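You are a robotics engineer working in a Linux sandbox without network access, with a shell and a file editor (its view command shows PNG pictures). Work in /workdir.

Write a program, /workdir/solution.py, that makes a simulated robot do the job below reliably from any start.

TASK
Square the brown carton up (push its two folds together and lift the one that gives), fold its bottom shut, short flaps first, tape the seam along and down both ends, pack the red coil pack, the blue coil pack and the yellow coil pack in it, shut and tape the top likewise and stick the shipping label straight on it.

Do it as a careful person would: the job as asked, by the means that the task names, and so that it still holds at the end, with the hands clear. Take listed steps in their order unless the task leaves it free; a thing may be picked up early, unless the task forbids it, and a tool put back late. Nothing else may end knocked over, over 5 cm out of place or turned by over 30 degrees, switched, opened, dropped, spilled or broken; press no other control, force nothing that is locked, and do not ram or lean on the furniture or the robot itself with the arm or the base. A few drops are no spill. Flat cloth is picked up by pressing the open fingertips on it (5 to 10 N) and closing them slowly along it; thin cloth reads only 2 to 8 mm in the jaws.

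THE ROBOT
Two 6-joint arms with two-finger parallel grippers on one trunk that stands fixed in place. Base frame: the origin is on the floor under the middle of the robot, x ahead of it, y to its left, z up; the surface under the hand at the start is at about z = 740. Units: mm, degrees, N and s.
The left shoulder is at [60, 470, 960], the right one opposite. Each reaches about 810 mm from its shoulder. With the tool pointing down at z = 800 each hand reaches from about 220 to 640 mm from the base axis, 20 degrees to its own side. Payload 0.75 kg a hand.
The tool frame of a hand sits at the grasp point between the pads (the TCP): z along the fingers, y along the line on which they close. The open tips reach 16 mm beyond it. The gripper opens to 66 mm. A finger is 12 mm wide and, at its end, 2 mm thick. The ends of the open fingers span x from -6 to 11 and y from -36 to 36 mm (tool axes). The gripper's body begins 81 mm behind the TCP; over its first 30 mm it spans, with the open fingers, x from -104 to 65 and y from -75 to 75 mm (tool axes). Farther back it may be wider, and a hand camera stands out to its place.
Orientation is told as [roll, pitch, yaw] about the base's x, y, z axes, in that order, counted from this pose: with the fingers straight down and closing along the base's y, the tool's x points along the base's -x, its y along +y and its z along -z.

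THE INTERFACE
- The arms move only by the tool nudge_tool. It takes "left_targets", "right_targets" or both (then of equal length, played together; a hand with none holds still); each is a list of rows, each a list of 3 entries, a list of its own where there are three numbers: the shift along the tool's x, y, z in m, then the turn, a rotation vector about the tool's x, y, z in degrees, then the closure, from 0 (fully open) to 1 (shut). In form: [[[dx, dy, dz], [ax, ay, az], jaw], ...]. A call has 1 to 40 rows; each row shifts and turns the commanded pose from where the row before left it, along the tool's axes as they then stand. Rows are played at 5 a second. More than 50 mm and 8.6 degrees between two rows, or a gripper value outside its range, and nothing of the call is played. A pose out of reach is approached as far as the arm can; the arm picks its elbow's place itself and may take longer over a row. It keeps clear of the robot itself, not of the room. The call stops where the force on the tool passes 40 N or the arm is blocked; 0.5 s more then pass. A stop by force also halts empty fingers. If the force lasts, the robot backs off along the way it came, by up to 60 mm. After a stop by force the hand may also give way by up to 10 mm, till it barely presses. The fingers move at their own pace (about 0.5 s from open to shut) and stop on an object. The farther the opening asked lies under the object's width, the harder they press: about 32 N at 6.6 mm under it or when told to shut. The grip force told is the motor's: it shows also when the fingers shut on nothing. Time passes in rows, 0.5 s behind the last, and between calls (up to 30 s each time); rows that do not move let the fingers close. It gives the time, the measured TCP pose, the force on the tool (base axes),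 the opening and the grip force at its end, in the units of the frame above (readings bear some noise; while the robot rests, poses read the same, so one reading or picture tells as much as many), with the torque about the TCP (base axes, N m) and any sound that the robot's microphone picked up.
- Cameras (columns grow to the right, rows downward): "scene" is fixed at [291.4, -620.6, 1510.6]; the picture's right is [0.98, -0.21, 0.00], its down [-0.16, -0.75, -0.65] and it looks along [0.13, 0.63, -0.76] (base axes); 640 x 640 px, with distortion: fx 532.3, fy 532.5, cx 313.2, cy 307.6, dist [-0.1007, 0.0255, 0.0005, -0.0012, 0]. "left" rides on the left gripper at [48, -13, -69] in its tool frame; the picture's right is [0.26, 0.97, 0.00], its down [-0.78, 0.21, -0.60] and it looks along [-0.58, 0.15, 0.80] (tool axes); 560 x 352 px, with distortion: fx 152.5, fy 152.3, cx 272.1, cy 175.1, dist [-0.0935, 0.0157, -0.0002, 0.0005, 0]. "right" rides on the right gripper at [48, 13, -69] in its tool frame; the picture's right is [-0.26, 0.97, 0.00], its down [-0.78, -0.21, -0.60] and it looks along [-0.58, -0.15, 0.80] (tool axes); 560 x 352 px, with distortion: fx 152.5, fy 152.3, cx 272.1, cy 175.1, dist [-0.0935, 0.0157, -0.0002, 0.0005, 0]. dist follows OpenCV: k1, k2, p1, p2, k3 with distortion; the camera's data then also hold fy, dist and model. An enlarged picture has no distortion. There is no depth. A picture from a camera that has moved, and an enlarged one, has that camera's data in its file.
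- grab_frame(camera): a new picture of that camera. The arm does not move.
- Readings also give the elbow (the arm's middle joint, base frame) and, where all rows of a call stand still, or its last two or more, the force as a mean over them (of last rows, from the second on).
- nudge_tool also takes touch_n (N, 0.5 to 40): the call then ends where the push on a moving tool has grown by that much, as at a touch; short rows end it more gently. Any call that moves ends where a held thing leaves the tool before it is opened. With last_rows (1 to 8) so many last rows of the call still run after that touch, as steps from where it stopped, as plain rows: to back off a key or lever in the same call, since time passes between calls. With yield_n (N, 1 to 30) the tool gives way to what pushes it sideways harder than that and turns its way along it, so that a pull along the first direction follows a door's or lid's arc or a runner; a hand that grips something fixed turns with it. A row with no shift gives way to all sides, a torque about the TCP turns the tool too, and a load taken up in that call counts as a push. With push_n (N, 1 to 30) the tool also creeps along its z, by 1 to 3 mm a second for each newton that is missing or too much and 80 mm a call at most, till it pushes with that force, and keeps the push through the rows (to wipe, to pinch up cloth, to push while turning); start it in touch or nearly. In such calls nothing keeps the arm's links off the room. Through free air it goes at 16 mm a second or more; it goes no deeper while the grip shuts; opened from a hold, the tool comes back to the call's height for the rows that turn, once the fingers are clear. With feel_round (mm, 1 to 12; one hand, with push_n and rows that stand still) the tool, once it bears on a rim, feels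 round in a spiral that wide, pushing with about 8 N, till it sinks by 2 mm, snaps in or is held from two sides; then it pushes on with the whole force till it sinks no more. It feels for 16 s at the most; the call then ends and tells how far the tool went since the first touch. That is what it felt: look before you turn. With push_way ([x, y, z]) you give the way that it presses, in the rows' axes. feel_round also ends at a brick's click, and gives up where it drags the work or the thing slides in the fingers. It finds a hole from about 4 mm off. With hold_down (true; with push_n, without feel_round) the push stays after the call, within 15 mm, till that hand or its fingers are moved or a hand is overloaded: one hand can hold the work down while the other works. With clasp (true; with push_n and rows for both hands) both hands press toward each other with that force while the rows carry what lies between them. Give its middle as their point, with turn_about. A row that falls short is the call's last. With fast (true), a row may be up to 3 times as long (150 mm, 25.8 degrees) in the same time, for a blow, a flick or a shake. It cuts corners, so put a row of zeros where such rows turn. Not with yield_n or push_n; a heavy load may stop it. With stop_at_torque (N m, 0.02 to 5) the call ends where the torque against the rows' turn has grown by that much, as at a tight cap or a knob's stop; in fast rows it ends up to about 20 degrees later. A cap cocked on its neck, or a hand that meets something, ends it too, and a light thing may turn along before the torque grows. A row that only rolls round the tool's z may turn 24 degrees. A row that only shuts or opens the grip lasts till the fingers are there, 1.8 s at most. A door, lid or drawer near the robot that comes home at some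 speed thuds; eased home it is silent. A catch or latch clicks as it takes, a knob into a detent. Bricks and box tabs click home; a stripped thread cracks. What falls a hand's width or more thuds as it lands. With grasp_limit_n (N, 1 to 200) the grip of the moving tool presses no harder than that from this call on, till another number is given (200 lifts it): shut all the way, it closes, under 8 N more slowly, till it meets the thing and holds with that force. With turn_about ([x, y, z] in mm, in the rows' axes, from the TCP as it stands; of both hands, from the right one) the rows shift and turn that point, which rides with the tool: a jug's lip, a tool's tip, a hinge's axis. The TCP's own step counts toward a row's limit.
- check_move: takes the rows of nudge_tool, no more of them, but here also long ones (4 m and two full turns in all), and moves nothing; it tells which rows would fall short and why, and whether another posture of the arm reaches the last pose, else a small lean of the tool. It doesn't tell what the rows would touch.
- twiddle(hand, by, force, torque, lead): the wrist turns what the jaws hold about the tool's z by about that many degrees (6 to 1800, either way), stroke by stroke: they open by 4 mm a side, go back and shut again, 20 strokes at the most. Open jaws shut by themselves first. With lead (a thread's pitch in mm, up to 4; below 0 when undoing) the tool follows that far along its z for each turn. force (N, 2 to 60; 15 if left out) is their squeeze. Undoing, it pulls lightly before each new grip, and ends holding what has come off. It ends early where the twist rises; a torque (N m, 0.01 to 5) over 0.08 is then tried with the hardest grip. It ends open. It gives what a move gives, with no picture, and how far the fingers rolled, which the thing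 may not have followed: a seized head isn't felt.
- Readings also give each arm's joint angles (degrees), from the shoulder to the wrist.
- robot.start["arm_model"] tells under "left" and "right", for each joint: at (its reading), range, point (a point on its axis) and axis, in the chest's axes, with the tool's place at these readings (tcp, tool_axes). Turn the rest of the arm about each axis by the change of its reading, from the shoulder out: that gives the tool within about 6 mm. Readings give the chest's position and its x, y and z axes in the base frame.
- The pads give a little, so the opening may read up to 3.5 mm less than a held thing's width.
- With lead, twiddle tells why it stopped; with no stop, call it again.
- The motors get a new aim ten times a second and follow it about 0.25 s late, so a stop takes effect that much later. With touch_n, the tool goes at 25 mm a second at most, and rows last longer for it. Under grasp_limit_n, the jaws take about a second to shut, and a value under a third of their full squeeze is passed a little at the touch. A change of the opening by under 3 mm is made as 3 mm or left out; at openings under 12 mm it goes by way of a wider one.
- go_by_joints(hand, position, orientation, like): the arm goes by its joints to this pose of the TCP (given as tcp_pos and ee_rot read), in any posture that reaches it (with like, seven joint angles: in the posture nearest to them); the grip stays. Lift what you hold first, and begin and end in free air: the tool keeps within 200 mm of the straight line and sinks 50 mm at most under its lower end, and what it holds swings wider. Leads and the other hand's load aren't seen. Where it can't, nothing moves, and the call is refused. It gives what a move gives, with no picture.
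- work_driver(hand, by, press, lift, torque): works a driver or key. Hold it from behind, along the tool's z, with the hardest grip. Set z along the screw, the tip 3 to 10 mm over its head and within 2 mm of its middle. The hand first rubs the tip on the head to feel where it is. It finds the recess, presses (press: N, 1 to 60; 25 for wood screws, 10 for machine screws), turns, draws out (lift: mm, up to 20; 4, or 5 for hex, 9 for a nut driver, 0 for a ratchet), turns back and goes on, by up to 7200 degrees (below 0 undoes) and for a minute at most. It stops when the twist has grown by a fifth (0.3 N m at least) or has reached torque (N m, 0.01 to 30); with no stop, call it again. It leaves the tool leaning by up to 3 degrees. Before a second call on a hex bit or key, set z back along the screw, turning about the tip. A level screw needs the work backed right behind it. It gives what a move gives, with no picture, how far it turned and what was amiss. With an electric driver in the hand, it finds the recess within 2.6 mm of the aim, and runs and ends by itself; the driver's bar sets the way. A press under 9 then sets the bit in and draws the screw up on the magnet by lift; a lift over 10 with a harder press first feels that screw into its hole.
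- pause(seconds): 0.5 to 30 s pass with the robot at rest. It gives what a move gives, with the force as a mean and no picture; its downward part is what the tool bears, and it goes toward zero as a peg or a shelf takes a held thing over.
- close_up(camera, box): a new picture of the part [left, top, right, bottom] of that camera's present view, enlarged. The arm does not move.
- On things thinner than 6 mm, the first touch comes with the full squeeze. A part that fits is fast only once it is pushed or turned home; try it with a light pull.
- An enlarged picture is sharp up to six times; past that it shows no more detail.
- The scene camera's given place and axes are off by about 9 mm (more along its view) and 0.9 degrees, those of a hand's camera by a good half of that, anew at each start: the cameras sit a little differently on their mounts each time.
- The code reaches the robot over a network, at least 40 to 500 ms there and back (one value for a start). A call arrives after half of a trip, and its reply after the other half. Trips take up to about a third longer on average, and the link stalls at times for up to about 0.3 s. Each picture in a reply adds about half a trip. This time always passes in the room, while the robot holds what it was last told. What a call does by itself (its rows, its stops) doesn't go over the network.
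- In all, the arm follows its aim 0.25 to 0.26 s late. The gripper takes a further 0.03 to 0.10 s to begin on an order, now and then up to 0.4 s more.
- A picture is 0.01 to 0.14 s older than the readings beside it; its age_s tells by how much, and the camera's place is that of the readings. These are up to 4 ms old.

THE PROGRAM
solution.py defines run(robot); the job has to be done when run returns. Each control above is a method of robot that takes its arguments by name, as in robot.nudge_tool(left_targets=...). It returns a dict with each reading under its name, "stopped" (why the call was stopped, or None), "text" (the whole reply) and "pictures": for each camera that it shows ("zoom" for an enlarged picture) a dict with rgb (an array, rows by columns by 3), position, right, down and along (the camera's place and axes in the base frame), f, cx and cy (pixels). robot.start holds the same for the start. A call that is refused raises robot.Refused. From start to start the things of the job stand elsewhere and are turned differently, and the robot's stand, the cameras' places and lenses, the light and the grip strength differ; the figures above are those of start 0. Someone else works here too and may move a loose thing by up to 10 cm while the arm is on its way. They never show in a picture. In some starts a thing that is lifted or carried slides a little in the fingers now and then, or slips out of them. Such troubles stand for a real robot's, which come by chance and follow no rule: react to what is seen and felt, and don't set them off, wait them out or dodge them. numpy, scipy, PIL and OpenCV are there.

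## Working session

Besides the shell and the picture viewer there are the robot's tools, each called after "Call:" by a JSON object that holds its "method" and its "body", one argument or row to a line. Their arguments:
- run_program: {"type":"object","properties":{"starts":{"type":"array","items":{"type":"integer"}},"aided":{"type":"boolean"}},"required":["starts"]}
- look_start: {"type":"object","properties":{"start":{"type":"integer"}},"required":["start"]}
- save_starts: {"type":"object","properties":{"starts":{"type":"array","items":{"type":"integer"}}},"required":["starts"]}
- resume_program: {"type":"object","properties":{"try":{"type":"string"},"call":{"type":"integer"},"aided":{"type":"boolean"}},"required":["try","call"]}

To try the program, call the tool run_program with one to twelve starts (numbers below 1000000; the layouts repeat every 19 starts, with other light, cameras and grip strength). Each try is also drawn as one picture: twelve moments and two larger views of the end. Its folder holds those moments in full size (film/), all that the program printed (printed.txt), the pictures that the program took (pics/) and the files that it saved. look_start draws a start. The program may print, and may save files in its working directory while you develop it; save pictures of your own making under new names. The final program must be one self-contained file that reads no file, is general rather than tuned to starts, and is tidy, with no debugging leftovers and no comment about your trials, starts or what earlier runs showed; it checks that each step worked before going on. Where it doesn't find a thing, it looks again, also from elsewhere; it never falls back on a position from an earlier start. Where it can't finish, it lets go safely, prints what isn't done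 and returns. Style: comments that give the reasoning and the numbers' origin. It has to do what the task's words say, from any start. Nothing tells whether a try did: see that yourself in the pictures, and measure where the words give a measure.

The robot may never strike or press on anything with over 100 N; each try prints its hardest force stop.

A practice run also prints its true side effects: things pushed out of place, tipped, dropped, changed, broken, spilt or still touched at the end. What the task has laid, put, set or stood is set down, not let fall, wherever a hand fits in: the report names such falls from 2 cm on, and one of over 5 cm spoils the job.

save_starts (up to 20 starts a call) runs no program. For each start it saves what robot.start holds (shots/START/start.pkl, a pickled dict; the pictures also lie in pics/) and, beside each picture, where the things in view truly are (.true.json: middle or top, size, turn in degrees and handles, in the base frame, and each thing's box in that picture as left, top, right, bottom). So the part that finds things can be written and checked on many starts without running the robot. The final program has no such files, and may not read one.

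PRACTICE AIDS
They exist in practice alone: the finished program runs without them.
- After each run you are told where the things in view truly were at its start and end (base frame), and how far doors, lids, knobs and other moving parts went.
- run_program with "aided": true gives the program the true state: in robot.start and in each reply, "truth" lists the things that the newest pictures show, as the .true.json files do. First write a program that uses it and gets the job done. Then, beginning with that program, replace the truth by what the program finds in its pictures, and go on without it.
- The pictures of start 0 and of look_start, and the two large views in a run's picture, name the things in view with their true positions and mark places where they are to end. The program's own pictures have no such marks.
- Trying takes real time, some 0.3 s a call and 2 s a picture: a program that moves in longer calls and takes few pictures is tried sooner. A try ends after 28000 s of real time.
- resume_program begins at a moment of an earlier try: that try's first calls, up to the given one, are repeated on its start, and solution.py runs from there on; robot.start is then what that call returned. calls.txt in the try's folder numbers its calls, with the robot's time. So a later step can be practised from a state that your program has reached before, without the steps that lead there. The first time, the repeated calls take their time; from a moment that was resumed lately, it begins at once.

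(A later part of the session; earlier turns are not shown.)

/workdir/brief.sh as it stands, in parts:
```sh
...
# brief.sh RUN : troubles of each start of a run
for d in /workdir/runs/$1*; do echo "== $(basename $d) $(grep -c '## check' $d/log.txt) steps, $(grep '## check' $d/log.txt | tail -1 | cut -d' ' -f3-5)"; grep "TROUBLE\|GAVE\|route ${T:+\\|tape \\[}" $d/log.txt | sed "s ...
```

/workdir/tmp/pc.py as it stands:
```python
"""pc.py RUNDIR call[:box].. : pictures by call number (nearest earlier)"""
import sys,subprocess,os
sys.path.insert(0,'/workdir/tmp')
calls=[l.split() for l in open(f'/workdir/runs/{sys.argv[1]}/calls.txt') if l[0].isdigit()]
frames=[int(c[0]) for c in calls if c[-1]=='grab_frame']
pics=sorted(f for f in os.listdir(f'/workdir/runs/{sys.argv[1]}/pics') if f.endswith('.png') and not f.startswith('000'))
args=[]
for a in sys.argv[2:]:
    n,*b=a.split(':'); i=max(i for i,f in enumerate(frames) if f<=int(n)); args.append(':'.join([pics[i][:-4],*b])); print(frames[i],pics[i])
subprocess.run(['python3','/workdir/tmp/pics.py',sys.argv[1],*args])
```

```bash
cd /workdir && python3 tmp/pc.py 123_start6008 429 445 448 454 459 464 481 498; cat tmp/pics.py; sed -n 120,153p parts/30_shapes.py; grep -n 'def pack_grip' -B14 -A120 parts/70_poses.py
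```

```text
429 475_left.png
445 491_left.png
448 494_left.png
454 501_left.png
459 506_left.png
464 511_left.png
481 528_left.png
498 546_left.png
"""pics.py RUN name[:x0,y0,x1,y1] ... -> tmp/z.png"""
import sys,glob
from PIL import Image,ImageDraw
d=sorted(glob.glob(f'/workdir/runs/{sys.argv[1]}*'))[0]; ims=[]
for a in sys.argv[2:]:
    n,*b=a.split(':'); f=(glob.glob(f'{d}/pics/{n}*.png')+glob.glob(f'{d}/film/{n}*.png'))[0]; im=Image.open(f).convert('RGB')
    if b: im=im.crop([int(v) for v in b[0].split(',')])
    im=im.resize((im.width*352//im.height,352),Image.LANCZOS); ImageDraw.Draw(im).text((2,2),n,fill='red'); ims.append(im)
rows=[[]]
for im in ims:
    if sum(i.width for i in rows[-1])+im.width>1250: rows.append([])
    rows[-1].append(im)
o=Image.new('RGB',(max(sum(i.width for i in r) for r in rows),352*len(rows)))
for y,r in enumerate(rows):
    x=0
    for im in r: o.paste(im,(x,352*y)); x+=im.width
o.save('/workdir/tmp/z.png')
GUN_NOSE = vec(226, 0, -25)                    # the nose's lower edge, from the hold


def gun_in_hand(swing, along=0, twist=0):
    """The gun's pose in tool axes. It swings and twists about the fingertips."""
    R = columns(vec(cos(swing), 0, sin(swing)), -Y, vec(sin(swing), 0, -cos(swing))) @ about(2, twist)
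    return Pose(vec(2, 0, 12) - R @ (GUN_HOLD + X * along), R)


# Packs, tray and label have their x along a pack's or the label's length. The label overhangs its feeder by 30.
COLOURS = ('red', 'blue', 'yellow')
PACK_SIZE, STICKER_SIZE, PACK_WEIGHT = (104, 54, 44), (88, 46, 0.6), 1.5
PACK = Thing(block(0, 0, 22, STICKER_SIZE), block(0, 0, 0, PACK_SIZE), TABLE + 26)
# A pack that has fallen may show no sticker on top, and then its width is not told from its height.
UNMARKED, ON_END = (Thing(*[block(0, 0, 0, size)] * 2, TABLE + size[2] / 2) for size in ((104, 49, 49), (49, 49, 104)))
TRAY = Thing(*[block(0, 0, 0, (150, 270, 14))] * 2, TABLE + 7)
LABEL_LENGTH, LABEL_WIDTH = 114, 76
LABEL_SHEET = block(0, 0, 0, (LABEL_LENGTH, LABEL_WIDTH, 0.6))
LABEL = Thing(LABEL_SHEET, LABEL_SHEET + block(32, 0, -38, (122, 120, 74)), TABLE + 75)
# The platform's top is at 833; the robot refuses to bring a hand down to it, so 12 mm are added.
PLATFORM = block(-110, 0, 423, (600, 1600, 844))

# The fingertips take a pack's long sides 30 mm beyond its middle and 7 above it, and the hand leans back by
# 28 degrees: in the carton, the bracket then passes the far flap and the camera the near one.
PACK_HOLD = vec(30, 7, 28)
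ODD_HOLDS = vec(30, 7, 5), vec(0, 7, 28)       # for a pack that lies hard by the platform, or before the carton


def pack_in_hand(along, up, lean, aside=0, twist=0):
    """A pack's pose in tool axes."""
    R = leaning(X, lean).T @ about(2, twist)
    return Pose(FINGERTIP - R @ vec(along, aside, up), R)


175-
176-
177-def taping_runs(carton):
178-    held = gun_in_hand(GUN_SWING)
179-    roller = ((-ON_WALL - 22, TAIL + 10, 3), (-ON_WALL, TAIL, 3), (-ON_WALL, ON_TOP, -3), (-50, ON_TOP, -18), (85, ON_TOP, -40),
180-              (ON_WALL, ON_TOP, STEEP), (ON_WALL, TAIL, STEEP), (ON_WALL + 35, TAIL, -36))
181-    return [{'left': [flap_holder(carton, 85), flap_holder(carton, 0)], 'right': [roller_at(carton, held, *r) for r in roller]},
182-            {'left': [carton_holder(carton, 40), carton_holder(carton, 0)]}]
183-
184-
185-def gun_cargo(held):
186-    return cargo_balls(GUN.body.placed(held.p, held.R))
187-
188-
189:def pack_grip(centre, axes, up=0, opening=None, hold=PACK_HOLD):
190-    along, height, lean = hold
191-    return tip_pose(centre + axes @ vec(along, 0, height) + Z * up, axes @ leaning(X, lean), opening)
192-
193-
194-def pack_slot(carton, slot):
195-    """Centre and axes of a pack as it touches the carton's floor in slot -1, 0 or 1. In the outer slots
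196-    it is rolled by 23 degrees, which keeps the hand's rail off the short flap."""
197-    axes = about(2, carton.yaw + 90) @ about(0, -23 * slot) @ about(1, 5)
198-    rest = np.abs(axes[2]) @ PACK_SIZE / 2
199-    return carton.point(65 * slot, 10, BOARD / 2 - SHORT_HINGE + rest), axes
200-
201-
202-SLOTS = dict(zip(COLOURS, (0, 1, -1)))
203-
204-
205-def picking_run(hand, pack, hold=PACK_HOLD):
206-    return {hand: [pack_grip(pack.centre, pack.axes, up, OPEN, hold) for up in (70, 25, 0)]}
207-
208-
209-def toppling(room, pack, colour):
210-    """The roomiest way to push over a pack that stands on end: the run, and the pack after it.
211-    It tips once its top has gone 45 mm."""
212-    ways = []
213-    for hand, way in itertools.product(HANDS, (pack.axes[:, 0], -pack.axes[:, 0])):
214-        run = {hand: [shifted(pose, Z * 90) for pose in pushing_run(hand, pack.centre - way * 27, way, 60)[hand]]}
215-        after = UNMARKED.moved(*(pack.centre + way * 80)[:2], pack.yaw)
216-        points = after.shape().samples(27)
217-        spare = min(room_for(room, [run], HERE, but=(colour,))[0], room.above_table(points, (colour,)).min(), -on_grid(room.from_table, points).max())
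218-        ways.append((spare, run, after))
219-    return max(ways, key=lambda entry: entry[0])[1:]
220-
221-
222-def packing_runs(carton):
223-    return [{'right': [pack_grip(*pack_slot(carton, slot), up, OPEN) for up in (170, 60, 0)]} for slot in SLOTS.values()]
224-
225-
226-def label_grip(label, along, up, pitch, opening):
227-    """Fingers above and below a label, their tips `along` it from its middle."""
228-    way = label.axes[:, 0]
229-    return tip_pose(label.centre + way * along + Z * up, tool_frame(way * cos(pitch) - Z * sin(pitch), leftward(way)), opening)
230-
231-
232-def peeling_run(label):
233-    """Up to the label's overhanging end, and with it up and back."""
234-    return [label_grip(label, along, up, 25, opening)
235-            for along, up, opening in ((-95, 25, 30), (-70, 0, 30), (-42, -2, 30), (-47, 15, 0), (-55, 40, 0), (-70, 75, 0), (-90, 130, 0))]
236-
237-
238-def label_place(carton):
239-    """The card shows the label in the middle of one long flap, its length along the seam."""
240-    x, y, z = carton.point(0, -LABEL_WIDTH / 2 + 1, TOP)
241-    return Thing(LABEL_SHEET, LABEL_SHEET, z, x, y, carton.yaw + 180)
242-
243-
244-def label_wiper(label, along, up, opening):
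245-    way = label.axes[:, 0]
246-    return edge_pose(label.centre + way * along + Z * up, way, 30, opening)
247-
248-
249-def labelling_runs(carton):
250-    label = label_place(carton)
251-    return [{'right': [label_grip(label, along, up, 40, 0) for along, up in ((-3, 130), (-41, 4), (-90, 7))]},
252-            {'right': [label_wiper(label, 45, 40, 54), label_wiper(label, -48, 0, 54)]}]
253-
254-
255-def cargo_balls(shape, spacing=40):
256-    points = shape.samples(spacing)
257-    return np.c_[points, np.full(len(points), spacing * 0.45)]
258-
259-
260-def swept_by(run, cargo=()):
261-    """Balls that cover the hands, and what they carry, in all the poses of a run."""
262-    return np.vstack([np.c_[pose.p + balls[:, :3] @ pose.R.T, balls[:, 3]] for hand, poses in run.items() for pose in poses
263-                      for balls in (hand_balls(hand, poses[-1].opening or 20), *(b for h, b in cargo if h == hand))])
264-
265-
266-# ------------------------------------------------------------------- where the carton should stand
267-
268-FACING = range(-100, -79, 5)                   # the carton's yaws with a long wall toward the robot
269-ENOUGH = 22                                    # degrees or mm to spare, beyond which more is no better
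270-HERE, NO_BALLS = np.zeros((1, 3)), np.zeros((0, 4))
271-
272-
273-def room_for(room, runs, places, cargo=(), but=('carton',)):
274-    """What is to spare, in degrees of the joints and mm from other things, when the runs
275-    ({hand: poses}) are shifted by each of the places."""
276-    spare = np.full(len(places), float(ENOUGH))
277-    for run in runs:
278-        for hand, poses in run.items():
279-            p, R = stacked(poses)
280-            spare = np.minimum(spare, room_along(hand, places[:, None] + p, R)[1].max(0))
281-    hopeful = spare > -15
282-    for run in runs:
283-        balls = swept_by(run, cargo)
284-        apart = room.above_table(places[hopeful, None] + balls[:, :3], but) - balls[:, 3]
285-        spare[hopeful] = np.minimum(spare[hopeful], apart.min(1) + 5 - room.caution)
286-    return spare
287-
288-
289-def room_for_carton(room, carton, places, avoid=NO_BALLS):
290-    """Likewise for the carton itself: clear of other things and of the balls to avoid, and on the table but for a corner's tip."""
291-    shape = carton.shape()
292-    corners = [carton.point(s * END, n * (TOP if carton.lying else WIDTH / 2 + BOARD), 0) for s in (-1, 1) for n in (-1, 1)]
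293-    inside = -on_grid(room.from_table, places[:, None] + corners).max(1)
294-    apart = np.minimum(room.above_table(places[:, None] + shape.samples(45), ('carton',)).min(1) - 15,
295-                       (shape.distance(avoid[:, :3] - places[:, None]) - avoid[:, 3]).min(1, initial=ENOUGH))
296-    return np.minimum(apart - room.caution, 14 + np.where(inside > 0, 0.6, 0.3) * inside)
297-
298-
299-def stands(room, carton, yaws, runs_for, cargo=()):
300-    """Places for the carton on a 10 mm grid, as (what is to spare for runs_for(carton), carton).
301-    A standing carton is later turned on the spot, and then has to clear the robot's platform."""
302-    places = vec(*itertools.product(range(270, 500, 10), range(-360, 30, 10), [0]))
303-    found = []
304-    for yaw in yaws:
305-        origin = carton.moved(0, 0, yaw)
306-        spare = room_for_carton(room, origin, places)
307-        if not carton.lying:
308-            spare = np.minimum(spare, PLATFORM.distance(places + Z * TABLE) - math.hypot(END, WIDTH / 2 + BOARD))
309-        usable = spare > -10
```

View /workdir/tmp/z.png

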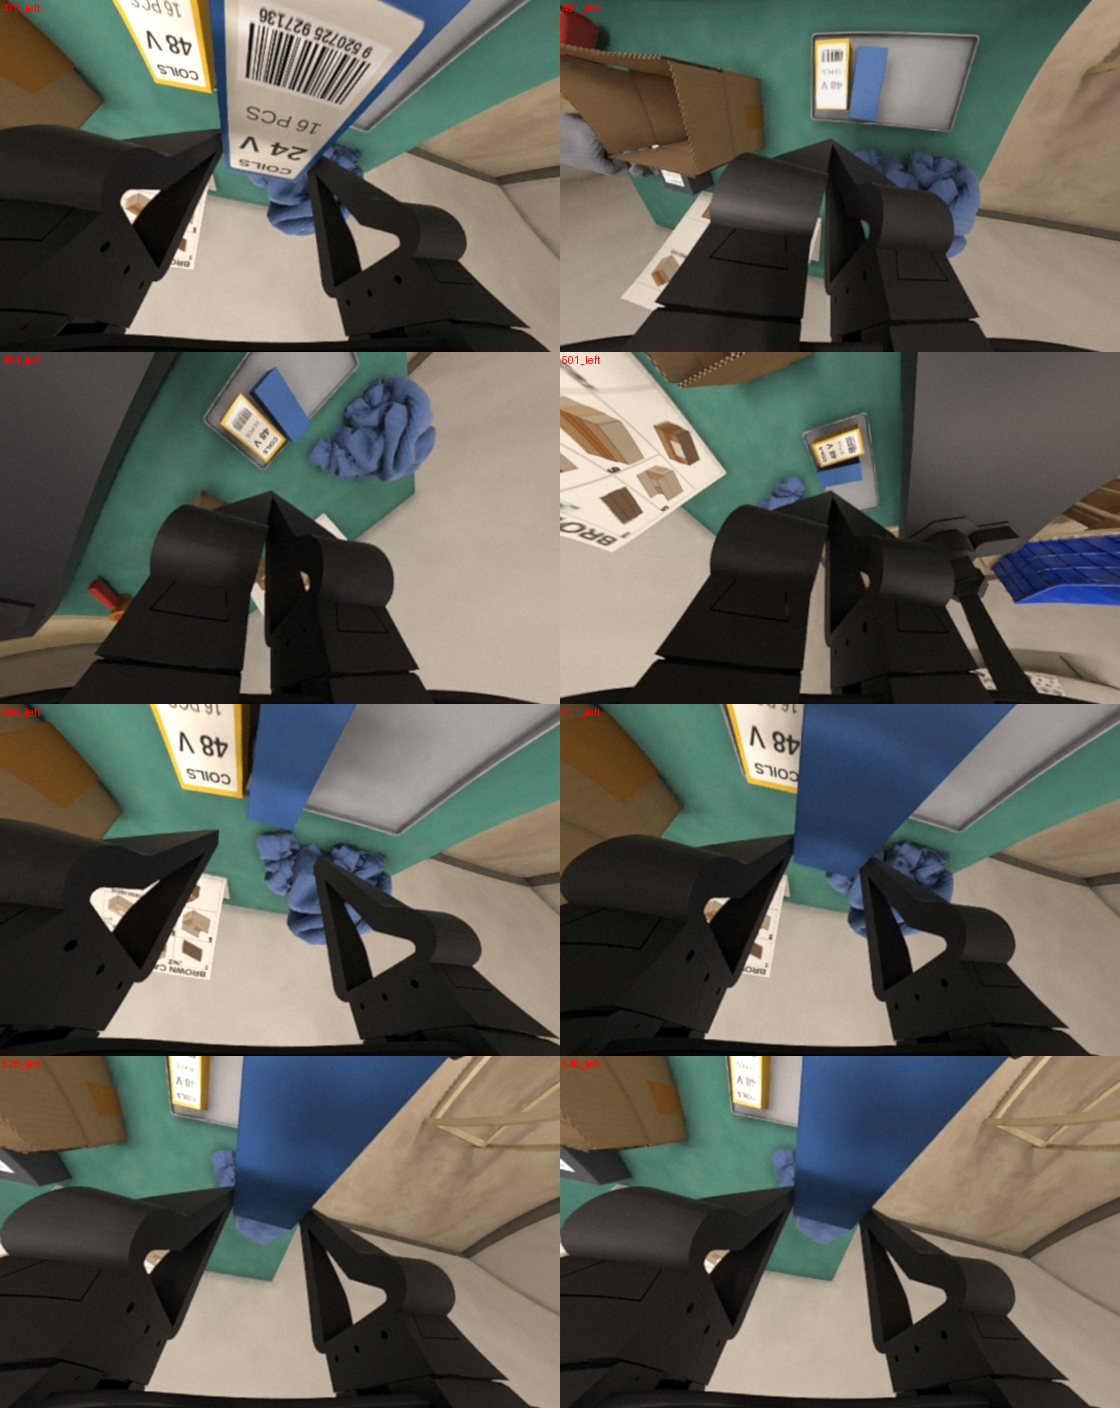

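```bash
cd /workdir && tail -42 runs/123_start6021/log.txt | cut -c1-200 | head -30; python3 tmp/pc.py 123_start6021 682 700 703 706; sed -n 95,122p parts/30_shapes.py; grep -n 'def gun_pick' -A40 parts/70_poses.py | head -70
```

```text
[734] find red tape gun 200 None 
[737] find red tape gun 200 None 
[737] TROUBLE put the gun back: the gun is not to be seen ['return_gun2219', 'slide_gun1898', 'grip_gun1879', 'locate1788']
[737] recover
[747] seen (312.9,-111.3) -89.5 w90 f[90 90 90 88] 0.81 d [-0.  0.] 
[752] find shipping label 130 (583,-288,-0) 
~ labe  17
[755] find red tape gun 130 None 
[758] find red tape gun 200 None 
[761] find red tape gun 200 None 
[764] find red tape gun 200 None 
[764] TROUBLE put the gun back: the gun is not to be seen ['return_gun2219', 'slide_gun1898', 'grip_gun1879', 'locate1788']
[764] recover
[774] seen (312.6,-111.5) -89.6 w90 f[90 90 90 87] 0.79 d [-0. -0.] 
[779] find shipping label 130 (582,-288,-1) 
~ labe  13
[782] find red tape gun 130 None 
[785] find red tape gun 200 None 
[788] find red tape gun 200 None 
[791] find red tape gun 200 None 
[791] TROUBLE put the gun back: the gun is not to be seen ['return_gun2219', 'slide_gun1898', 'grip_gun1879', 'locate1788']
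[791] recover
[801] seen (312.7,-111.5) -89.6 w90 f[90 90 89 87] 0.78 d [ 0. -0.] 
[806] find shipping label 130 (582,-288,-1) 
~ labe  9
[809] find red tape gun 130 None 
[812] find red tape gun 200 None 
[815] find red tape gun 200 None 
[818] find red tape gun 200 None 
[818] TROUBLE put the gun back: the gun is not to be seen ['return_gun2219', 'slide_gun1898', 'grip_gun1879', 'locate1788']
682 729_right.png
699 746_left.png
701 749_right.png
704 752_right.png
    def axes(self):
        return about(2, self.yaw)

    def moved(self, x, y, yaw):
        return replace(self, x=x, y=y, yaw=yaw)

    def shape(self):
        return self.form.placed(self.centre, self.axes)

    def bulk(self):
        return self.body.placed(self.centre, self.axes)


# The tape gun in its own axes: x from the handle to the nose, y toward the blade, z along the roll's axis.
GUN_HANDLE = block(-86.5, -17, 0, (128, 19, 31))
GUN_HUB = disc(36.5, 9.5, 25.5, 37.7, 2)
GUN_ROLL = disc(36.5, 9.5, 1, 55, 50)
ROLLER, ROLLER_RADIUS = vec(137.6, -46, 0), 14
GUN_WEIGHT, GUN_BALANCE = 4.5, vec(25, 5, 0)
GUN = Thing(GUN_HANDLE + GUN_HUB,
            GUN_HANDLE + GUN_ROLL + block(115, -30, 0, (75, 62, 56)) + block(20, -15, -27, (130, 70, 4)), TABLE + 29)

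# The gun is taken 76 mm behind its middle. Its weight swings it down between the pads; it is let swing
# to 70 degrees, where it lies nearly in line with the hand and the jaws bear the roller's push best.
GUN_HOLD, GUN_SWING = vec(-76, -18, -4), 70
GUN_NOSE = vec(226, 0, -25)                    # the nose's lower edge, from the hold


153:def gun_pick(gun, up=0, opening=None):
154-    """The upright hand over the lying gun's handle, its camera toward the nose."""
155-    return Pose(gun.centre + gun.axes @ (GUN_HOLD + Z * (12 + up)), tool_frame(-Z, gun.axes[:, 0]), opening)
156-
157-
158-def gun_raised(gun, angle, up=0, tilt=0):
159-    """The hand that has raised the gun by `angle` about its nose's lower edge, and then by `up`; it may tilt nose up."""
160-    tip = gun.centre + gun.axes @ (GUN_HOLD + GUN_NOSE - about(1, angle) @ GUN_NOSE + Z * (up - 4))
161-    return tip_pose(tip, gun_pick(gun).R @ about(1, tilt))
162-
163-
164-def roller_at(carton, held, way, up, lean):
165-    """The hand that has the roller's axle `way` mm along the seam from the carton's middle, toward its
166-    left end, and `up` above its top. The gun points down at lean 0; below 0 its handle leads."""
167-    nose = -Z * cos(lean) - carton.along * sin(lean)
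168-    R = columns(nose, np.cross(-carton.across, nose), -carton.across) @ held.R.T
169-    return Pose(carton.point(-way, 0, TOP + up) - R @ (held.p + held.R @ ROLLER), R)
170-
171-
172-ON_WALL, ON_TOP = END + ROLLER_RADIUS, ROLLER_RADIUS + 2
173-STEEP = -60                                    # the lean at which the roller, not the blade, meets the far end
174-TAIL = -43                                     # the roller goes this far down the ends, for tails as on the card
175-
176-
177-def taping_runs(carton):
178-    held = gun_in_hand(GUN_SWING)
179-    roller = ((-ON_WALL - 22, TAIL + 10, 3), (-ON_WALL, TAIL, 3), (-ON_WALL, ON_TOP, -3), (-50, ON_TOP, -18), (85, ON_TOP, -40),
180-              (ON_WALL, ON_TOP, STEEP), (ON_WALL, TAIL, STEEP), (ON_WALL + 35, TAIL, -36))
181-    return [{'left': [flap_holder(carton, 85), flap_holder(carton, 0)], 'right': [roller_at(carton, held, *r) for r in roller]},
182-            {'left': [carton_holder(carton, 40), carton_holder(carton, 0)]}]
183-
184-
185-def gun_cargo(held):
186-    return cargo_balls(GUN.body.placed(held.p, held.R))
187-
188-
189-def pack_grip(centre, axes, up=0, opening=None, hold=PACK_HOLD):
190-    along, height, lean = hold
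191-    return tip_pose(centre + axes @ vec(along, 0, height) + Z * up, axes @ leaning(X, lean), opening)
192-
193-
```

View /workdir/tmp/z.png

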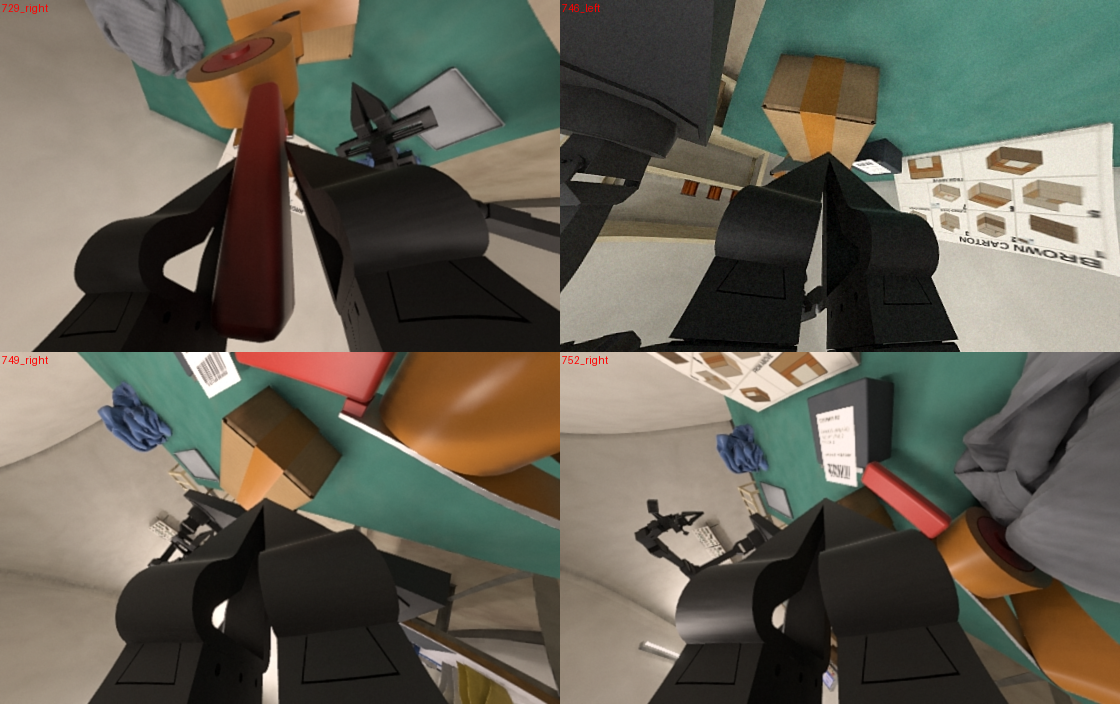

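```bash
cd /workdir && grep -n '' runs/123_start6021/log.txt | sed -n '58,78p' | cut -c1-260; ls runs/123_start6021/film; python3 tmp/pc.py 123_start6021 728 731 734 737; grep -c . runs/123_start6021/calls.txt; grep -l 'left the tool' runs/*/log.txt | wc -l; grep -H 'left the tool' runs/*/log.txt | grep TROUBLE | sed -E 's/; the commanded pose is now the measured one//; s/the held thing left the tool//' | cut -c1-200
```

```text
58:[487] hold yellow [33.  7. 27.]
59:[495] find yellow coil pack 130 (290,18,1) 
60:[500] find yellow coil pack 8 (293,19,1) 
61:[504] hold yellow [34.  4. 27.]
62:[510] hold yellow [34.  4. 27.]
63:[520] seen (445.4,-131.8) -90.6 w90 f[1 0 1 0] 0.96 d [ 0. -0.] 
64:## checkpoint s12 call 520 t None
65:[538] seen (444.2,-132.0) -90.9 w90 f[73 72  2  0] 0.94 d [-1. -0.] 
66:## checkpoint s13 call 538 t None
67:[569] seen (443.5,-133.5) -90.2 w90 f[85 86 42 44] 0.96 d [-1. -2.] 
68:## checkpoint s14 call 569 t None
69:[599] seen (372.5,-258.4) -53.1 w91 f[86 86 40 44] 0.83 d [-1. -5.] 
70:[614] seen (372.3,-260.6) -51.5 w91 f[87 86 40 43] 0.85 d [-0. -2.] 
71:~ tapi 372,-261,-52 8
72:[617] find red tape gun 130 (354,-565,-47) 
73:[625] find red tape gun 60 (352,-566,-46) 
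74:[678] heard [' snap']
75:[679] tape [71. -2.] [-1.  1.  1.] -128,-43F3:r -128,-29F4:r -128,-10F4:r -96,16:r -50,16:rr 25,16:rrrr 70,16:rr 82,16:r 92,16:r 128,-6F-15:r 128,-28F-17:r 128,-43F-17:r 128,-43F-10.5:s 165,-33:![-17  -2   4]
76:[683] !! ['stopped in row 21 (right hand): the held thing left the tool; the commanded pose is now the measured one']
77:[683] heard [' thud']
78:[683] TROUBLE tape the top: stopped in row 21 (right hand): the held thing left the tool; the commanded pose is now the measured one ['seal2209', 'put_gun2157', 'approach1156', 'travel1134', 'play1053', 'call1020']
00_0s.png
01_94s.png
02_182s.png
03_400s.png
04_605s.png
05_809s.png
06_956s.png
07_1122s.png
08_1309s.png
09_1509s.png
10_1711s.png
11_1917s.png
728 776_right.png
731 779_right.png
734 782_right.png
737 785_right.png
859
15
runs/085_start3/log.txt:[780] TROUBLE tape the top: stopped in row 6 (right hand):  ['seal1970', 'take_gun1915', 'go1009', 'move1006', 'play988', 'call955']
runs/099_start0/log.txt:[458] TROUBLE pack the yellow pack: stopped in row 1 (left hand):  ['pack2141', 'park_pack2129', 'approach1098', 'travel1079', 'play998', 'call965']
runs/099_start102/log.txt:[445] TROUBLE pack the red pack: stopped in row 5 (left hand):  ['pack2140', 'take_pack2111', 'go1019', 'move1016', 'play998', 'call965']
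runs/099_start102/log.txt:[467] TROUBLE pack the red pack: stopped in row 4 (left hand):  ['pack2141', 'park_pack2129', 'approach1098', 'travel1079', 'play998', 'call965']
runs/105_start1009/log.txt:[491] TROUBLE pack the blue pack: stopped in row 5 (left hand):  ['pack2159', 'take_pack2130', 'go1021', 'move1018', 'play1000', 'call967']
runs/105_start1025/log.txt:[236] TROUBLE tape the bottom: stopped in row 6 (right hand):  ['seal2078', 'take_gun2015', 'go1021', 'move1018', 'play1000', 'call967']
runs/110_start2015/log.txt:[201] TROUBLE tape the bottom: stopped in row 6 (right hand):  ['seal2117', 'take_gun2054', 'go1055', 'move1052', 'play1034', 'call1001']
runs/111_start3015/log.txt:[486] TROUBLE pack the yellow pack: stopped in row 5 (left hand):  ['pack2216', 'take_pack2185', 'go1059', 'move1056', 'play1038', 'call1005']
runs/115_start4017/log.txt:[268] TROUBLE tape the bottom: stopped in row 5 (right hand):  ['seal2163', 'take_gun2101', 'go1062', 'move1059', 'play1041', 'call1008']
runs/115_start4017/log.txt:[445] TROUBLE pack the red pack: stopped in row 4 (left hand):  ['pack2252', 'park_pack2236', 'approach1144', 'travel1122', 'play1041', 'call1008']
runs/117_start5026/log.txt:[868] TROUBLE tape the top: stopped in row 5 (right hand):  ['seal2168', 'take_gun2104', 'go1064', 'move1061', 'play1043', 'call1010']
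runs/117_start5028/log.txt:[397] TROUBLE pack the red pack: stopped in row 5 (right hand):  ['pack2262', 'approach1830', 'approach1146', 'travel1124', 'play1043', 'call1010']
runs/120_start5028/log.txt:[397] TROUBLE pack the red pack: stopped in row 5 (right hand):  ['pack2313', 'approach1866', 'approach1156', 'travel1134', 'play1053', 'call1020']
runs/123_start6008/log.txt:[430] TROUBLE pack the blue pack: stopped in row 7 (left hand):  ['pack2311', 'park_pack2295', 'approach1156', 'travel1134', 'play1053', 'call1020']
runs/123_start6011/log.txt:[413] TROUBLE pack the red pack: stopped in row 5 (right hand):  ['pack2313', 'take_pack2274', 'go1074', 'move1071', 'play1053', 'call1020']
runs/123_start6013/log.txt:[411] TROUBLE pack the red pack: stopped in row 6 (right hand):  ['pack2313', 'take_pack2274', 'go1074', 'move1071', 'play1053', 'call1020']
runs/123_start6013/log.txt:[485] TROUBLE pack the blue pack: stopped in row 7 (right hand):  ['pack2315', 'approach1868', 'approach1156', 'travel1134', 'play1053', 'call1020']
runs/123_start6021/log.txt:[683] TROUBLE tape the top: stopped in row 21 (right hand):  ['seal2209', 'put_gun2157', 'approach1156', 'travel1134', 'play1053', 'call1020']
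```

View /workdir/tmp/z.png

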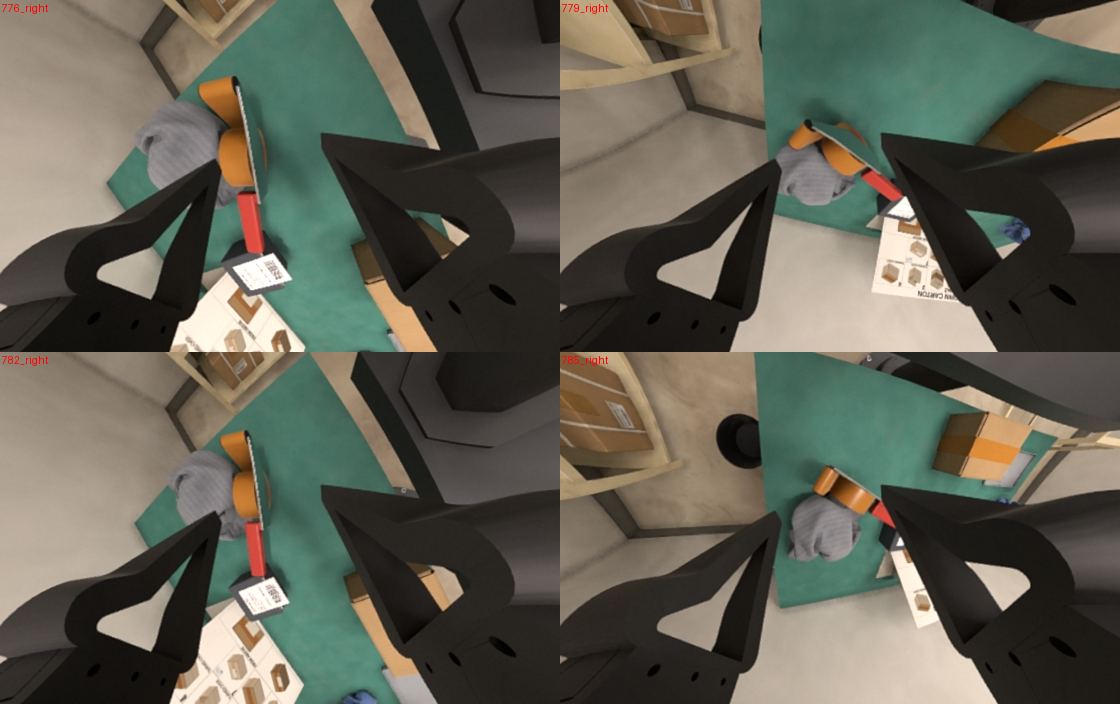

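```bash
cd /workdir && for d in runs/123_start*; do echo "$d $(grep -h '] tape \[' $d/log.txt | python3 -c "
import sys,re
for l in sys.stdin:
    s=l.split(']',3)[3]
    t=[x for x in s.split(' ') if ':' in x]
    a=b=c=0; sn=''
    for x in t:
        k,v=x.split(':',1); w,u=re.match(r'(-?\d+),(-?\d+)',k).groups(); n=v.split('!')[0].count('r')
        if int(w)<=-120: a+=n
        elif int(w)>=120: c+=n
        else: b+=n
        if 's' in v.split('!')[0]: sn+=' s@'+k
    print(f'{a}+{b}+{c}{sn}',end=' | ')
")"; done; sed -n 1,60p parts/30_shapes.py | grep -n '=' | head -20; cat src/whole.py
```

```text
runs/123_start6005 2+12+2 s@128,-43F-10.5 | 3+11+3 s@128,-43F-10.5 | 
runs/123_start6006 2+11+2 s@128,-43F-10.5 | 3+11+3 s@128,-43F-10.5 | 
runs/123_start6008 3+12+2 s@128,-43F-10.5 | 
runs/123_start6010 2+11+2 s@128,-43F-10.5 | 3+11+2 s@128,-43F-10.5 | 
runs/123_start6011 2+10+2 s@-96,16 s@128,-43F-12.6 | 3+11+4 s@128,-43F-10.5 | 
runs/123_start6012 3+12+2 s@128,-43F-8.399999999999999 | 3+12+2 s@128,-43F-8.399999999999999 | 
runs/123_start6013 2+12+3 s@128,-43F-8.399999999999999 | 3+12+2 s@128,-43F-8.399999999999999 | 
runs/123_start6015 2+12+2 s@128,-43F-8.399999999999999 | 3+11+3 s@128,-43F-8.399999999999999 | 
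runs/123_start6016 3+11+2 s@128,-43F-10.5 | 3+11+3 s@128,-43F-10.5 | 
runs/123_start6019 2+10+2 s@128,-43F-8.399999999999999 | 3+12+2 s@128,-43F-8.399999999999999 | 
runs/123_start6021 3+11+3 s@128,-43F-10.5 | 3+11+3 s@128,-43F-10.5 | 
runs/123_start6022 2+12+2 s@128,-43F-8.399999999999999 | 3+12+2 s@128,-43F-8.399999999999999 | 
5:LENGTH, WIDTH, BOARD, FLAP = 220.0, 150.0, 4.0, 76.0
6:LONG_HINGE, SHORT_HINGE = 50.5, 46.5
7:END = LENGTH / 2 + BOARD                       # from the middle to an end wall's outer face
8:TOP = LONG_HINGE + BOARD / 2                   # ... and to the outer face of shut flaps
10:LYING, ON_FLAPS, UPRIGHT = TABLE + WIDTH / 2 + BOARD, TABLE + LONG_HINGE + FLAP, TABLE + TOP
11:SPREAD, SHUT = (0, 0, 0, 0), (90, 90, 90, 90)
25:    lying: bool = True
26:    wall: float = 90
27:    flaps: tuple = SPREAD
28:    other_flaps: tuple = SPREAD
34:        return vec(self.x, self.y, UPRIGHT if self.other_flaps == SHUT else ON_FLAPS)
48:        return replace(self, x=x, y=y, yaw=yaw)
54:        slant = heading(self.wall)
55:        walls = ((-X * LENGTH / 2, slant, leftward(slant), WIDTH, SHORT_HINGE),
59:        boxes = []
import sys; sys.path.insert(0,'/workdir/src')
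from rig import *
def run(robot):
    if isinstance(robot,Dry):
        f=sorted(glob.glob(f"/workdir/runs/*_start{os.environ['START']}/state_s1.pkl"))
        J=resume(robot,f[-1].split('/')[3],'s1') if f else resume(robot,'069_start'+os.environ['START'],'survey'); first=1; job.TRIES=1
        rs=job.__dict__.setdefault('_rs',job.relay_spot)
        def spot(room): x=rs(room); log('~ relay',int(x[0])); return x
        job.relay_spot=spot; log('=== start',os.environ['START'])
    else: J=begin(robot); first=0
    watch_bring(J); watch_route(J); watch_tape(J); watch_steps(J,first)
```

```bash
cd /workdir && cat src/rig.py | sed -n 1,175p | cut -c1-190
```

```text
"""dev rig around job.py: logging, truth, checkpoints, dry runs"""
import sys,os,pickle,time,traceback,json,glob; sys.path.insert(0,'/workdir'); sys.path.insert(0,'/workdir/tmp')
import job
from job import *
from show import save,draw,classes
_log=None
def log(*a):
    global _log
    if _log is None: _log=open('log.txt','a')
    print(*a,file=_log,flush=True)
class Spy:
    def __init__(s,robot,n=0):
        s.r=robot; s.n=n; s.T={}; s.start=robot.start; s.Refused=robot.Refused; s.note(robot.start); s.dry=isinstance(robot,Dry)
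    def note(s,r):
        s.last=r; s.seen=[]
        for t in r.get('truth') or []: s.T[t['name']]=t; s.seen.append(t['name'])
    def __getattr__(s,name):
        def f(**k):
            s.n+=1; r=getattr(s.r,name)(**k); s.note(r)
            if 'left_ft_force' in r and not s.dry:
                f=[np.linalg.norm(r[h+'_ft_force']) for h in HANDS]
                if max(f)>30: log(f'[{s.n}] force',vec(*f).round(),[x.name+str(x.lineno) for x in traceback.extract_stack() if x.filename.endswith('job.py')][:2])
            if r.get('stopped') or 'out of reach' in r['text']: log(f'[{s.n}] !!',[l[:230] for l in r['text'].split('\n') if l.startswith('stopped') or 'out of reach' in l])
            odd=[w for l in r['text'].split('\n') if l.startswith('heard:') for w in l[6:].split(',') if w.strip()!='rip']
            if odd: log(f'[{s.n}] heard',odd)
            return r
        return f
class Dry:
    dry=True
    class Refused(Exception): pass
    def __init__(s,start): s.start=start; s.r={k:v for k,v in start.items() if k!='pictures'}; s.r['text']=''; s.rows=0
    def fill(s):
        s.r['stopped']=None
        for h,a in s.body.arms.items():
            c=forward(h,joints_for(h,a.aim,a.errors)); s.r[h+'_tcp_pos']=c.p; s.r[h+'_ft_force']=[0,0,0]; s.r[h+'_ee_rot']=Rotation.from_matrix(c.R@FINGERS_DOWN).as_euler('xyz',degrees=True)
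        return dict(s.r)
    def nudge_tool(s,**k):
        for v in k.values():
            if isinstance(v,list):
                assert 0<len(v)<=40
                for d,a,j in v: assert np.linalg.norm(d)<=.05 and np.linalg.norm(a)<=8.6 and 0<=j<=1
                n=len(v)
        s.rows+=n; return s.fill()
    def go_by_joints(s,**k): return s.fill()
    def pause(s,**k): return s.fill()
    def grab_frame(s,camera):
        p=dict(s.start['pictures'][camera])
        if camera in HANDS:
            a=s.body.arms[camera]; m=s.body.mounts[camera]; R=a.read.R@m.R; p.update(position=a.read.p+a.read.R@m.p,right=R[:,0],down=R[:,1],along=R[:,2])
        return {'pictures':{camera:p},'text':'','stopped':None}
def begin(robot,state=None):
    if state is None: J=Job(Spy(robot))
    else:
        J,n,T=pickle.load(open(state,'rb')); J.body.robot=Spy(robot,n); J.body.robot.T={**T,**J.body.robot.T}
    if isinstance(robot,Dry): robot.body=J.body
    return J
def checkpoint(J,name):
    s=J.body.robot; J.body.robot=None; pickle.dump((J,s.n,s.T),open(f'state_{name}.pkl','wb')); J.body.robot=s; log('## checkpoint',name,'call',s.n,'t',s.last.get('time'))
def pack_views(views): return [(v.camera,cv2.imencode('.png',v.rgb)[1],v.mount,v.joints,v.lens,v.distortion) for v in views]
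def unpack_views(P,casts,errors):
    return [View(c,dict(rgb=cv2.imdecode(im,1),f=K[0,0],fy=K[1,1],cx=K[0,2],cy=K[1,2],dist=d),m,q,casts[c]).place(errors) for c,im,m,q,K,d in P]
def err(a): return a.pose.p+a.pose.R@FINGERTIP-a.goal.p-a.goal.R@FINGERTIP
def gauge(c,T):
    """truth frame -> the program's frame, from the flat carton"""
    t=T['brown carton']; return (c.centre-75*c.along)*vec(1,1,0),vec(*t['centre'][:2],0),c.yaw-t['yaw']
def true_of(G,t,dyaw=0,key='centre'): return G[0]+about(2,G[2])@(vec(*t[key])-G[1]),t.get('yaw',0)+G[2]+dyaw
def versus(G,thing,t,dyaw=0):
    if thing is None: return 'NONE'
    if t is None: return f'({thing.x:.0f},{thing.y:.0f},{thing.yaw:.0f})'
    p,a=true_of(G,t,dyaw); return str(vec(thing.x-p[0],thing.y-p[1],wrapped(thing.yaw-a,180)))
def truecarton(J):
    """truth in the program's frame: centre, yaw, wall, hinge angles"""
    s=J.body.robot
    if s.dry or not s.T: return ''
    T={n[13:]:s.T[n] for n in s.seen if n.startswith('brown carton')}; G=J.G
    ang=' '.join(''.join(w[0] for w in k.split()[:2]).replace('fb','Fb').replace('ft','Ft')+str(round(t['now'])) for k,t in sorted(T.items(),key=lambda a:a[0].split()[1:2]) if 'now' in t and
    if 'left wall' in T and 'right wall' in T:
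        l,r=(true_of(G,T[k])[0] for k in('left wall','right wall')); return f"true {(l+r)/2} {bearing(r-l):.1f} {ang}"
    return 'true ? '+ang
def cs(c): return f"({c.x:.1f},{c.y:.1f}) {c.yaw:.1f} w{c.wall:.0f} f{vec(*c.flaps).round().astype(int)}"
def watch(J):
    """log each measurement"""
    def wrap(c,views,room,span=0):
        f,share=_fc(c,views,room,span); J.body.robot.views=views
        log(f'[{J.body.robot.n}] seen',cs(f),f'{share:.2f}','d',(f.centre-c.centre)[:2].round(),truecarton(J))
        pickle.dump(dict(views=pack_views(views),casts=J.body.casts,errors=J.body.errors,expected=c,found=f,room=room,T={n:J.body.robot.T[n] for n in J.body.robot.seen}),open(f'm{J.body.robo
        return f,share
    job.find_carton=wrap
    if J.body.robot.dry:
        job.Body.feel_down=lambda b,p:{h:np.zeros(3) for h in p}
        job.find_held_pack=lambda v,c,e:e; job.find_carton=lambda c,v,r,span=0:(c,1); job.find=lambda t,*a:t
_fc=job.find_carton

def resume(robot,run,name):
    import re
    J=begin(robot,f'/workdir/runs/{run}/state_{name}.pkl')
    if not hasattr(J,'G'): J.G=gauge(J.carton,J.body.robot.T)
    for k in SOUGHT:
        t=J.things[k]; J.things[k]=SOUGHT[k].thing.moved(t.x,t.y,t.yaw)
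    watch(J); watch_find(J); return upgrade(J)
def guarded(J,f):
    try: f()
    except Trouble as e:
        log('TROUBLE',e,[l.strip().split(', ',1)[1] for l in traceback.format_exc().split('\n') if 'job.py' in l])
        if J.body.robot.dry: raise
def feel(J,tag='',hands=HANDS,truth=True):
    s=J.body.robot; F={h:vec(*s.last.get(h+'_ft_force',(0,0,0))).round().astype(int) for h in hands}
    if truth and not s.dry: s.grab_frame(camera='scene')
    log(f'[{s.n}]',tag,*[f'{h[0]} F{F[h]} off{J.body.arms[h].offset.round().astype(int)} w{J.body.arms[h].width:.1f}' for h in hands],truecarton(J) if truth else '')
def trueroller(J,R):
    """true roller (way, across, up), lean, and the carton's shift"""
    s=J.body.robot; s.grab_frame(camera='scene'); g=s.T['red tape gun']; c=true_of(J.G,g)[0]; h=J.G[0]+about(2,J.G[2])@(vec(*g['handles'][0])-J.G[1])
    A=J.body.right.pose.R@R.held(0).R; A=Rotation.align_vectors([unit(c-h),A[:,2]],[unit(vec(93,18,0)),Z],weights=[100,1])[0].as_matrix()
    r=(c+A@ROLLER-R.carton.point(0,0,TOP))@R.axes; t=s.T['brown carton']; m=true_of(J.G,t)[0]+R.carton.across*77
    return f"true {r.round().astype(int)} lean {math.degrees(math.atan2(A[:,0]@R.axes[:,0],-A[2,0])):.0f} carton {((m-R.carton.centre)@R.axes).round().astype(int)}"
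def watch_roller(J,truth=True):
    go=job.Roller.go
    def wrap(R,way,up,lean,push=(0,0),twist=0,trim=0,**k):
        h=go(R,way,up,lean,push,twist,trim,**k); s=J.body.robot
        if s.dry: return ['rip','snap']
        F=vec(*s.last['right_ft_force'])@R.axes
        log(f'[{s.n}] {way:.0f} {up:.0f} {lean} F{push} lack{R.lack.round().astype(int)} tw{R.twist:.1f} b{R.bias.round().astype(int)} f{F.round().astype(int)}',trueroller(J,R) if truth else
    job.Roller.go=wrap
    def held(v):
        x=(72,0) if J.body.robot.dry else _fh(v); log('hold',x); return x
    job.find_held_gun=held
_fh=job.find_held_gun
def viewof(J,path):
    p=json.load(open(path[:-4]+'.json')); p['rgb']=cv2.imread(path)[...,::-1].copy(); return J.body.view(path[:-4].split('_')[-1],p)
def state(run,name): return upgrade(pickle.load(open(f'/workdir/runs/{run}/state_{name}.pkl','rb'))[0])
def watch_find(J):
    def wrap(thing,views,masks,span,turn):
        f=_f(thing,views,masks,span,turn); s=J.body.robot
        name={gun_masks:'red tape gun',label_masks:'shipping label',tray_masks:'grey pack tray'}.get(masks) or getattr(masks,'keywords',{}).get('colour','label')+' coil pack'
        if masks.__class__ is partial and 'colour' not in masks.keywords: name='shipping label'
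        log(f'[{s.n}] find',name,span,None if f is None else f'({f.x:.0f},{f.y:.0f},{f.yaw:.0f})',versus(J.G,f,s.T.get(name),0 if 'gun' in name else 90) if f is not None and name in s.seen e
    def held(v,c,e): h=_fp(v,c,e); log(f'[{J.body.robot.n}] hold',c,h if h is None else h.round()); return h
    if not J.body.robot.dry: job.find=wrap; job.find_held_pack=held
_fp=job.find_held_pack
_f=job.find
def watch_steps(J,first=0,last=99):
    """the whole job with a checkpoint before each step"""
    steps=J.steps(); rec=job.__dict__.setdefault('_rec',job.Job.recover)
    def recover(s):
        e=sys.exc_info(); log(f'[{s.body.robot.n}] recover'); rec(s)
    job.Job.recover=recover
    for i,(what,step) in enumerate(steps):
        if not first<=i<=last: continue
        def logged():
            try: step()
            except Trouble as e:
                log(f'[{J.body.robot.n}] TROUBLE {what}:',e,[l.strip().split(', ')[2][3:]+l.strip().split(', ')[1][5:] for l in traceback.format_exc().split('\n') if 'job.py' in l]); raise
        if not J.attempt(what,logged):
            log('GAVE UP',what); J.give_up(); return False
        if i==0:
            if J.body.robot.T: J.G=gauge(J.carton,J.body.robot.T)
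            watch(J); watch_find(J)
        checkpoint(J,f's{i+1}')
    return True
def upgrade(J):
    for a in J.body.arms.values(): a.__dict__.setdefault('holds',None); a.__dict__.setdefault('force',0)
    J.room.fixed=Room(J.room.fixed.boxes[1][0]).fixed; J.body.__dict__.setdefault('rows_a_call',ROWS); J.room.__dict__.setdefault('caution',0)
    for k,v in dict(tape_laid=False,berth=J.things.get("gun"),gun_home=None,views=[],or_else=[],handle_width=21.7,gun_hold=(72,0),pack_hold=PACK_HOLD,label_laid=False).items(): J.__dict__.se
    return J
def watch_tape(J):
    """one line for each pass"""
    go,fin=job.__dict__.setdefault('_ro',(job.Roller.go,job.Roller.cut))
    def wrap(R,way,up,lean,push=(0,0),*a,**k):
        h=go(R,way,up,lean,push,*a,**k)
        if J.body.robot.dry: return ['rip','snap']
        R.__dict__.setdefault('tr',[]).append(f"{way:.0f},{up:.0f}"+(f"F{push[0]}" if push[0] and not push[1] else '')+':'+''.join(x[0] for x in h)+(f"!{R.lack.round().astype(int)}" if abs(R
    def finish(R):
        try: fin(R)
        finally: log(f'[{J.body.robot.n}] tape',vec(*R.hold).round(),R.bias.round(),' '.join(x for x in getattr(R,'tr',[]) if x[-1]!=':'))
    job.Roller.go=wrap; job.Roller.cut=finish
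```

```bash
cd /workdir && cat tmp/tv.py | head -30; grep -h -A3 '] tape \[' runs/123_start6011/log.txt runs/123_start6019/log.txt | cut -c1-330
```

```text
"""tv.py RUN N.. : rectified top and end walls from the measure views"""
import sys; sys.path.insert(0,'/workdir/src')
from rig import *
def rect(v,c,o,a,b,A,B,img=None):
    P=c.point(*o)+A[None,:,None]*(c.point(*a)-c.centre)+B[:,None,None]*(c.point(*b)-c.centre)
    uv=v.pixels(P).astype(np.float32); return cv2.remap(v.rgb if img is None else img,uv[...,0],uv[...,1],cv2.INTER_LINEAR)
if __name__=='__main__':
  rows=[]
  for arg in sys.argv[1:]:
    r,n=arg.split(':'); d=sorted(glob.glob(f'/workdir/runs/{r}*'))[0]
    D=pickle.load(open(f'{d}/m{int(n):03d}.pkl','rb')); V=unpack_views(D['views'],D['casts'],D['errors']); c=D['found']
    B=np.arange(85,-85,-1.); A=np.arange(-115,115,1.); H=np.arange(0,100,1.)
    def strip(f):
        return np.hstack([np.clip(rect(V[2],c,(-END,0,TOP),(0,0,-1),(0,1,0),H[::-1],B,f(V[2]))*f.k,0,255).astype(np.uint8),rect(V[0],c,(0,0,TOP),(1,0,0),(0,1,0),A,B,f(V[0])),np.clip(rect(V[1],c,(END,0,TOP),(0,0,-1),(0,1,0),H,B,f(V[1]))*f.k,0,255).astype(np.uint8)])
    f=lambda v:v.rgb; f.k=2.
    g=lambda v:np.repeat(np.clip((-v.hues[...,1]+v.hues[...,0])*150,0,255).astype(np.uint8)[...,None],3,2); g.k=1.
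    rows.append(np.hstack([strip(f),strip(g)]))
  cv2.imwrite('/workdir/tmp/z.png',cv2.resize(np.vstack(rows),None,fx=1.3,fy=1.3)[...,::-1])
[304] tape [ 68. -14.] [-2. -2. -7.] -146,-43:![  2  -5 -12] -128,-43F3:r -128,-29F4:![-10   3   1] -128,-29F6:![-13  -1  -1] -128,-10F6:r![-17  -2   1] -96,16:sr![-16   5  14] -50,16:rr![-12  -1  13] 25,16:rrrr![-15   3  16] 70,16:rr![-4  1 16] 82,16:![ 1  1 16] 88,16:![ 2 -1 16] 92,16:r![ 2  0 16] 95,16:![ 2  1 16] 100,18:![11
[314] find red tape gun 130 (345,-605,-48) 
[322] seen (384.0,-211.4) -39.4 w89 f[90 90 89 89] 0.98 d [ 0. -1.] 
## checkpoint s7 call 326 t None
--
[705] tape [71. -7.] [-2. -2. -5.] -146,-43:![  5  -7 -10] -128,-43F5:r -128,-29F6:r -128,-10F6:r -96,16:r![-11   3   7] -50,16:rrr![-13   1   7] 25,16:rrr![-13   2  10] 70,16:rr![-2  0 10] 82,16:r 92,16:r 128,-6F-6:![10 -1 -7] 128,-6F-9:![13  1  0] 128,-6F-12:![14  1 10] 128,-6F-15:r![11  2  2] 128,-28F-17:r![11  1 -8] 128,-43F
[715] find red tape gun 130 (345,-607,-48) 
[723] seen (412.6,-162.0) -38.4 w90 f[90 90 76 89] 0.84 d [ 1. -1.] 
## checkpoint s15 call 727 t None
--
[324] tape [69.  4.] [ 2. -2. -6.] -146,-43:![  0  -4 -12] -128,-43F5:r -128,-29F8:![-10   0   0] -128,-10F8:r![-16   0  -3] -101,16:r -96,16:r -50,16:r![11 -4  0] 25,16:rrr 70,16:rr 82,16:r 96,16:r 128,-6F-12:r 128,-43F-14:r 128,-43F-8.399999999999999:s 165,-33:![-16  -1   6]
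[334] find red tape gun 130 (341,-562,-47) 
[342] seen (385.0,-208.5) -40.1 w90 f[90 90 88 88] 0.99 d [1. 1.] 
## checkpoint s7 call 346 t None
--
[694] tape [70. -2.] [-1. -5. -5.] -128,-43F3:r -128,-29F4:r -128,-10F4:r -101,16:r -96,16:r -50,16:rr![-9  0  1] 25,16:rrrr 70,16:rr 82,16:r 100,16:r 128,-6F-12:r 128,-43F-14:r 128,-43F-8.399999999999999:s 165,-33:![-13  -2   4]
[704] find red tape gun 130 (342,-564,-47) 
[710] seen (381.4,-248.3) -52.0 w89 f[90 90 85 86] 0.88 d [0. 0.] 
## checkpoint s15 call 714 t None
```

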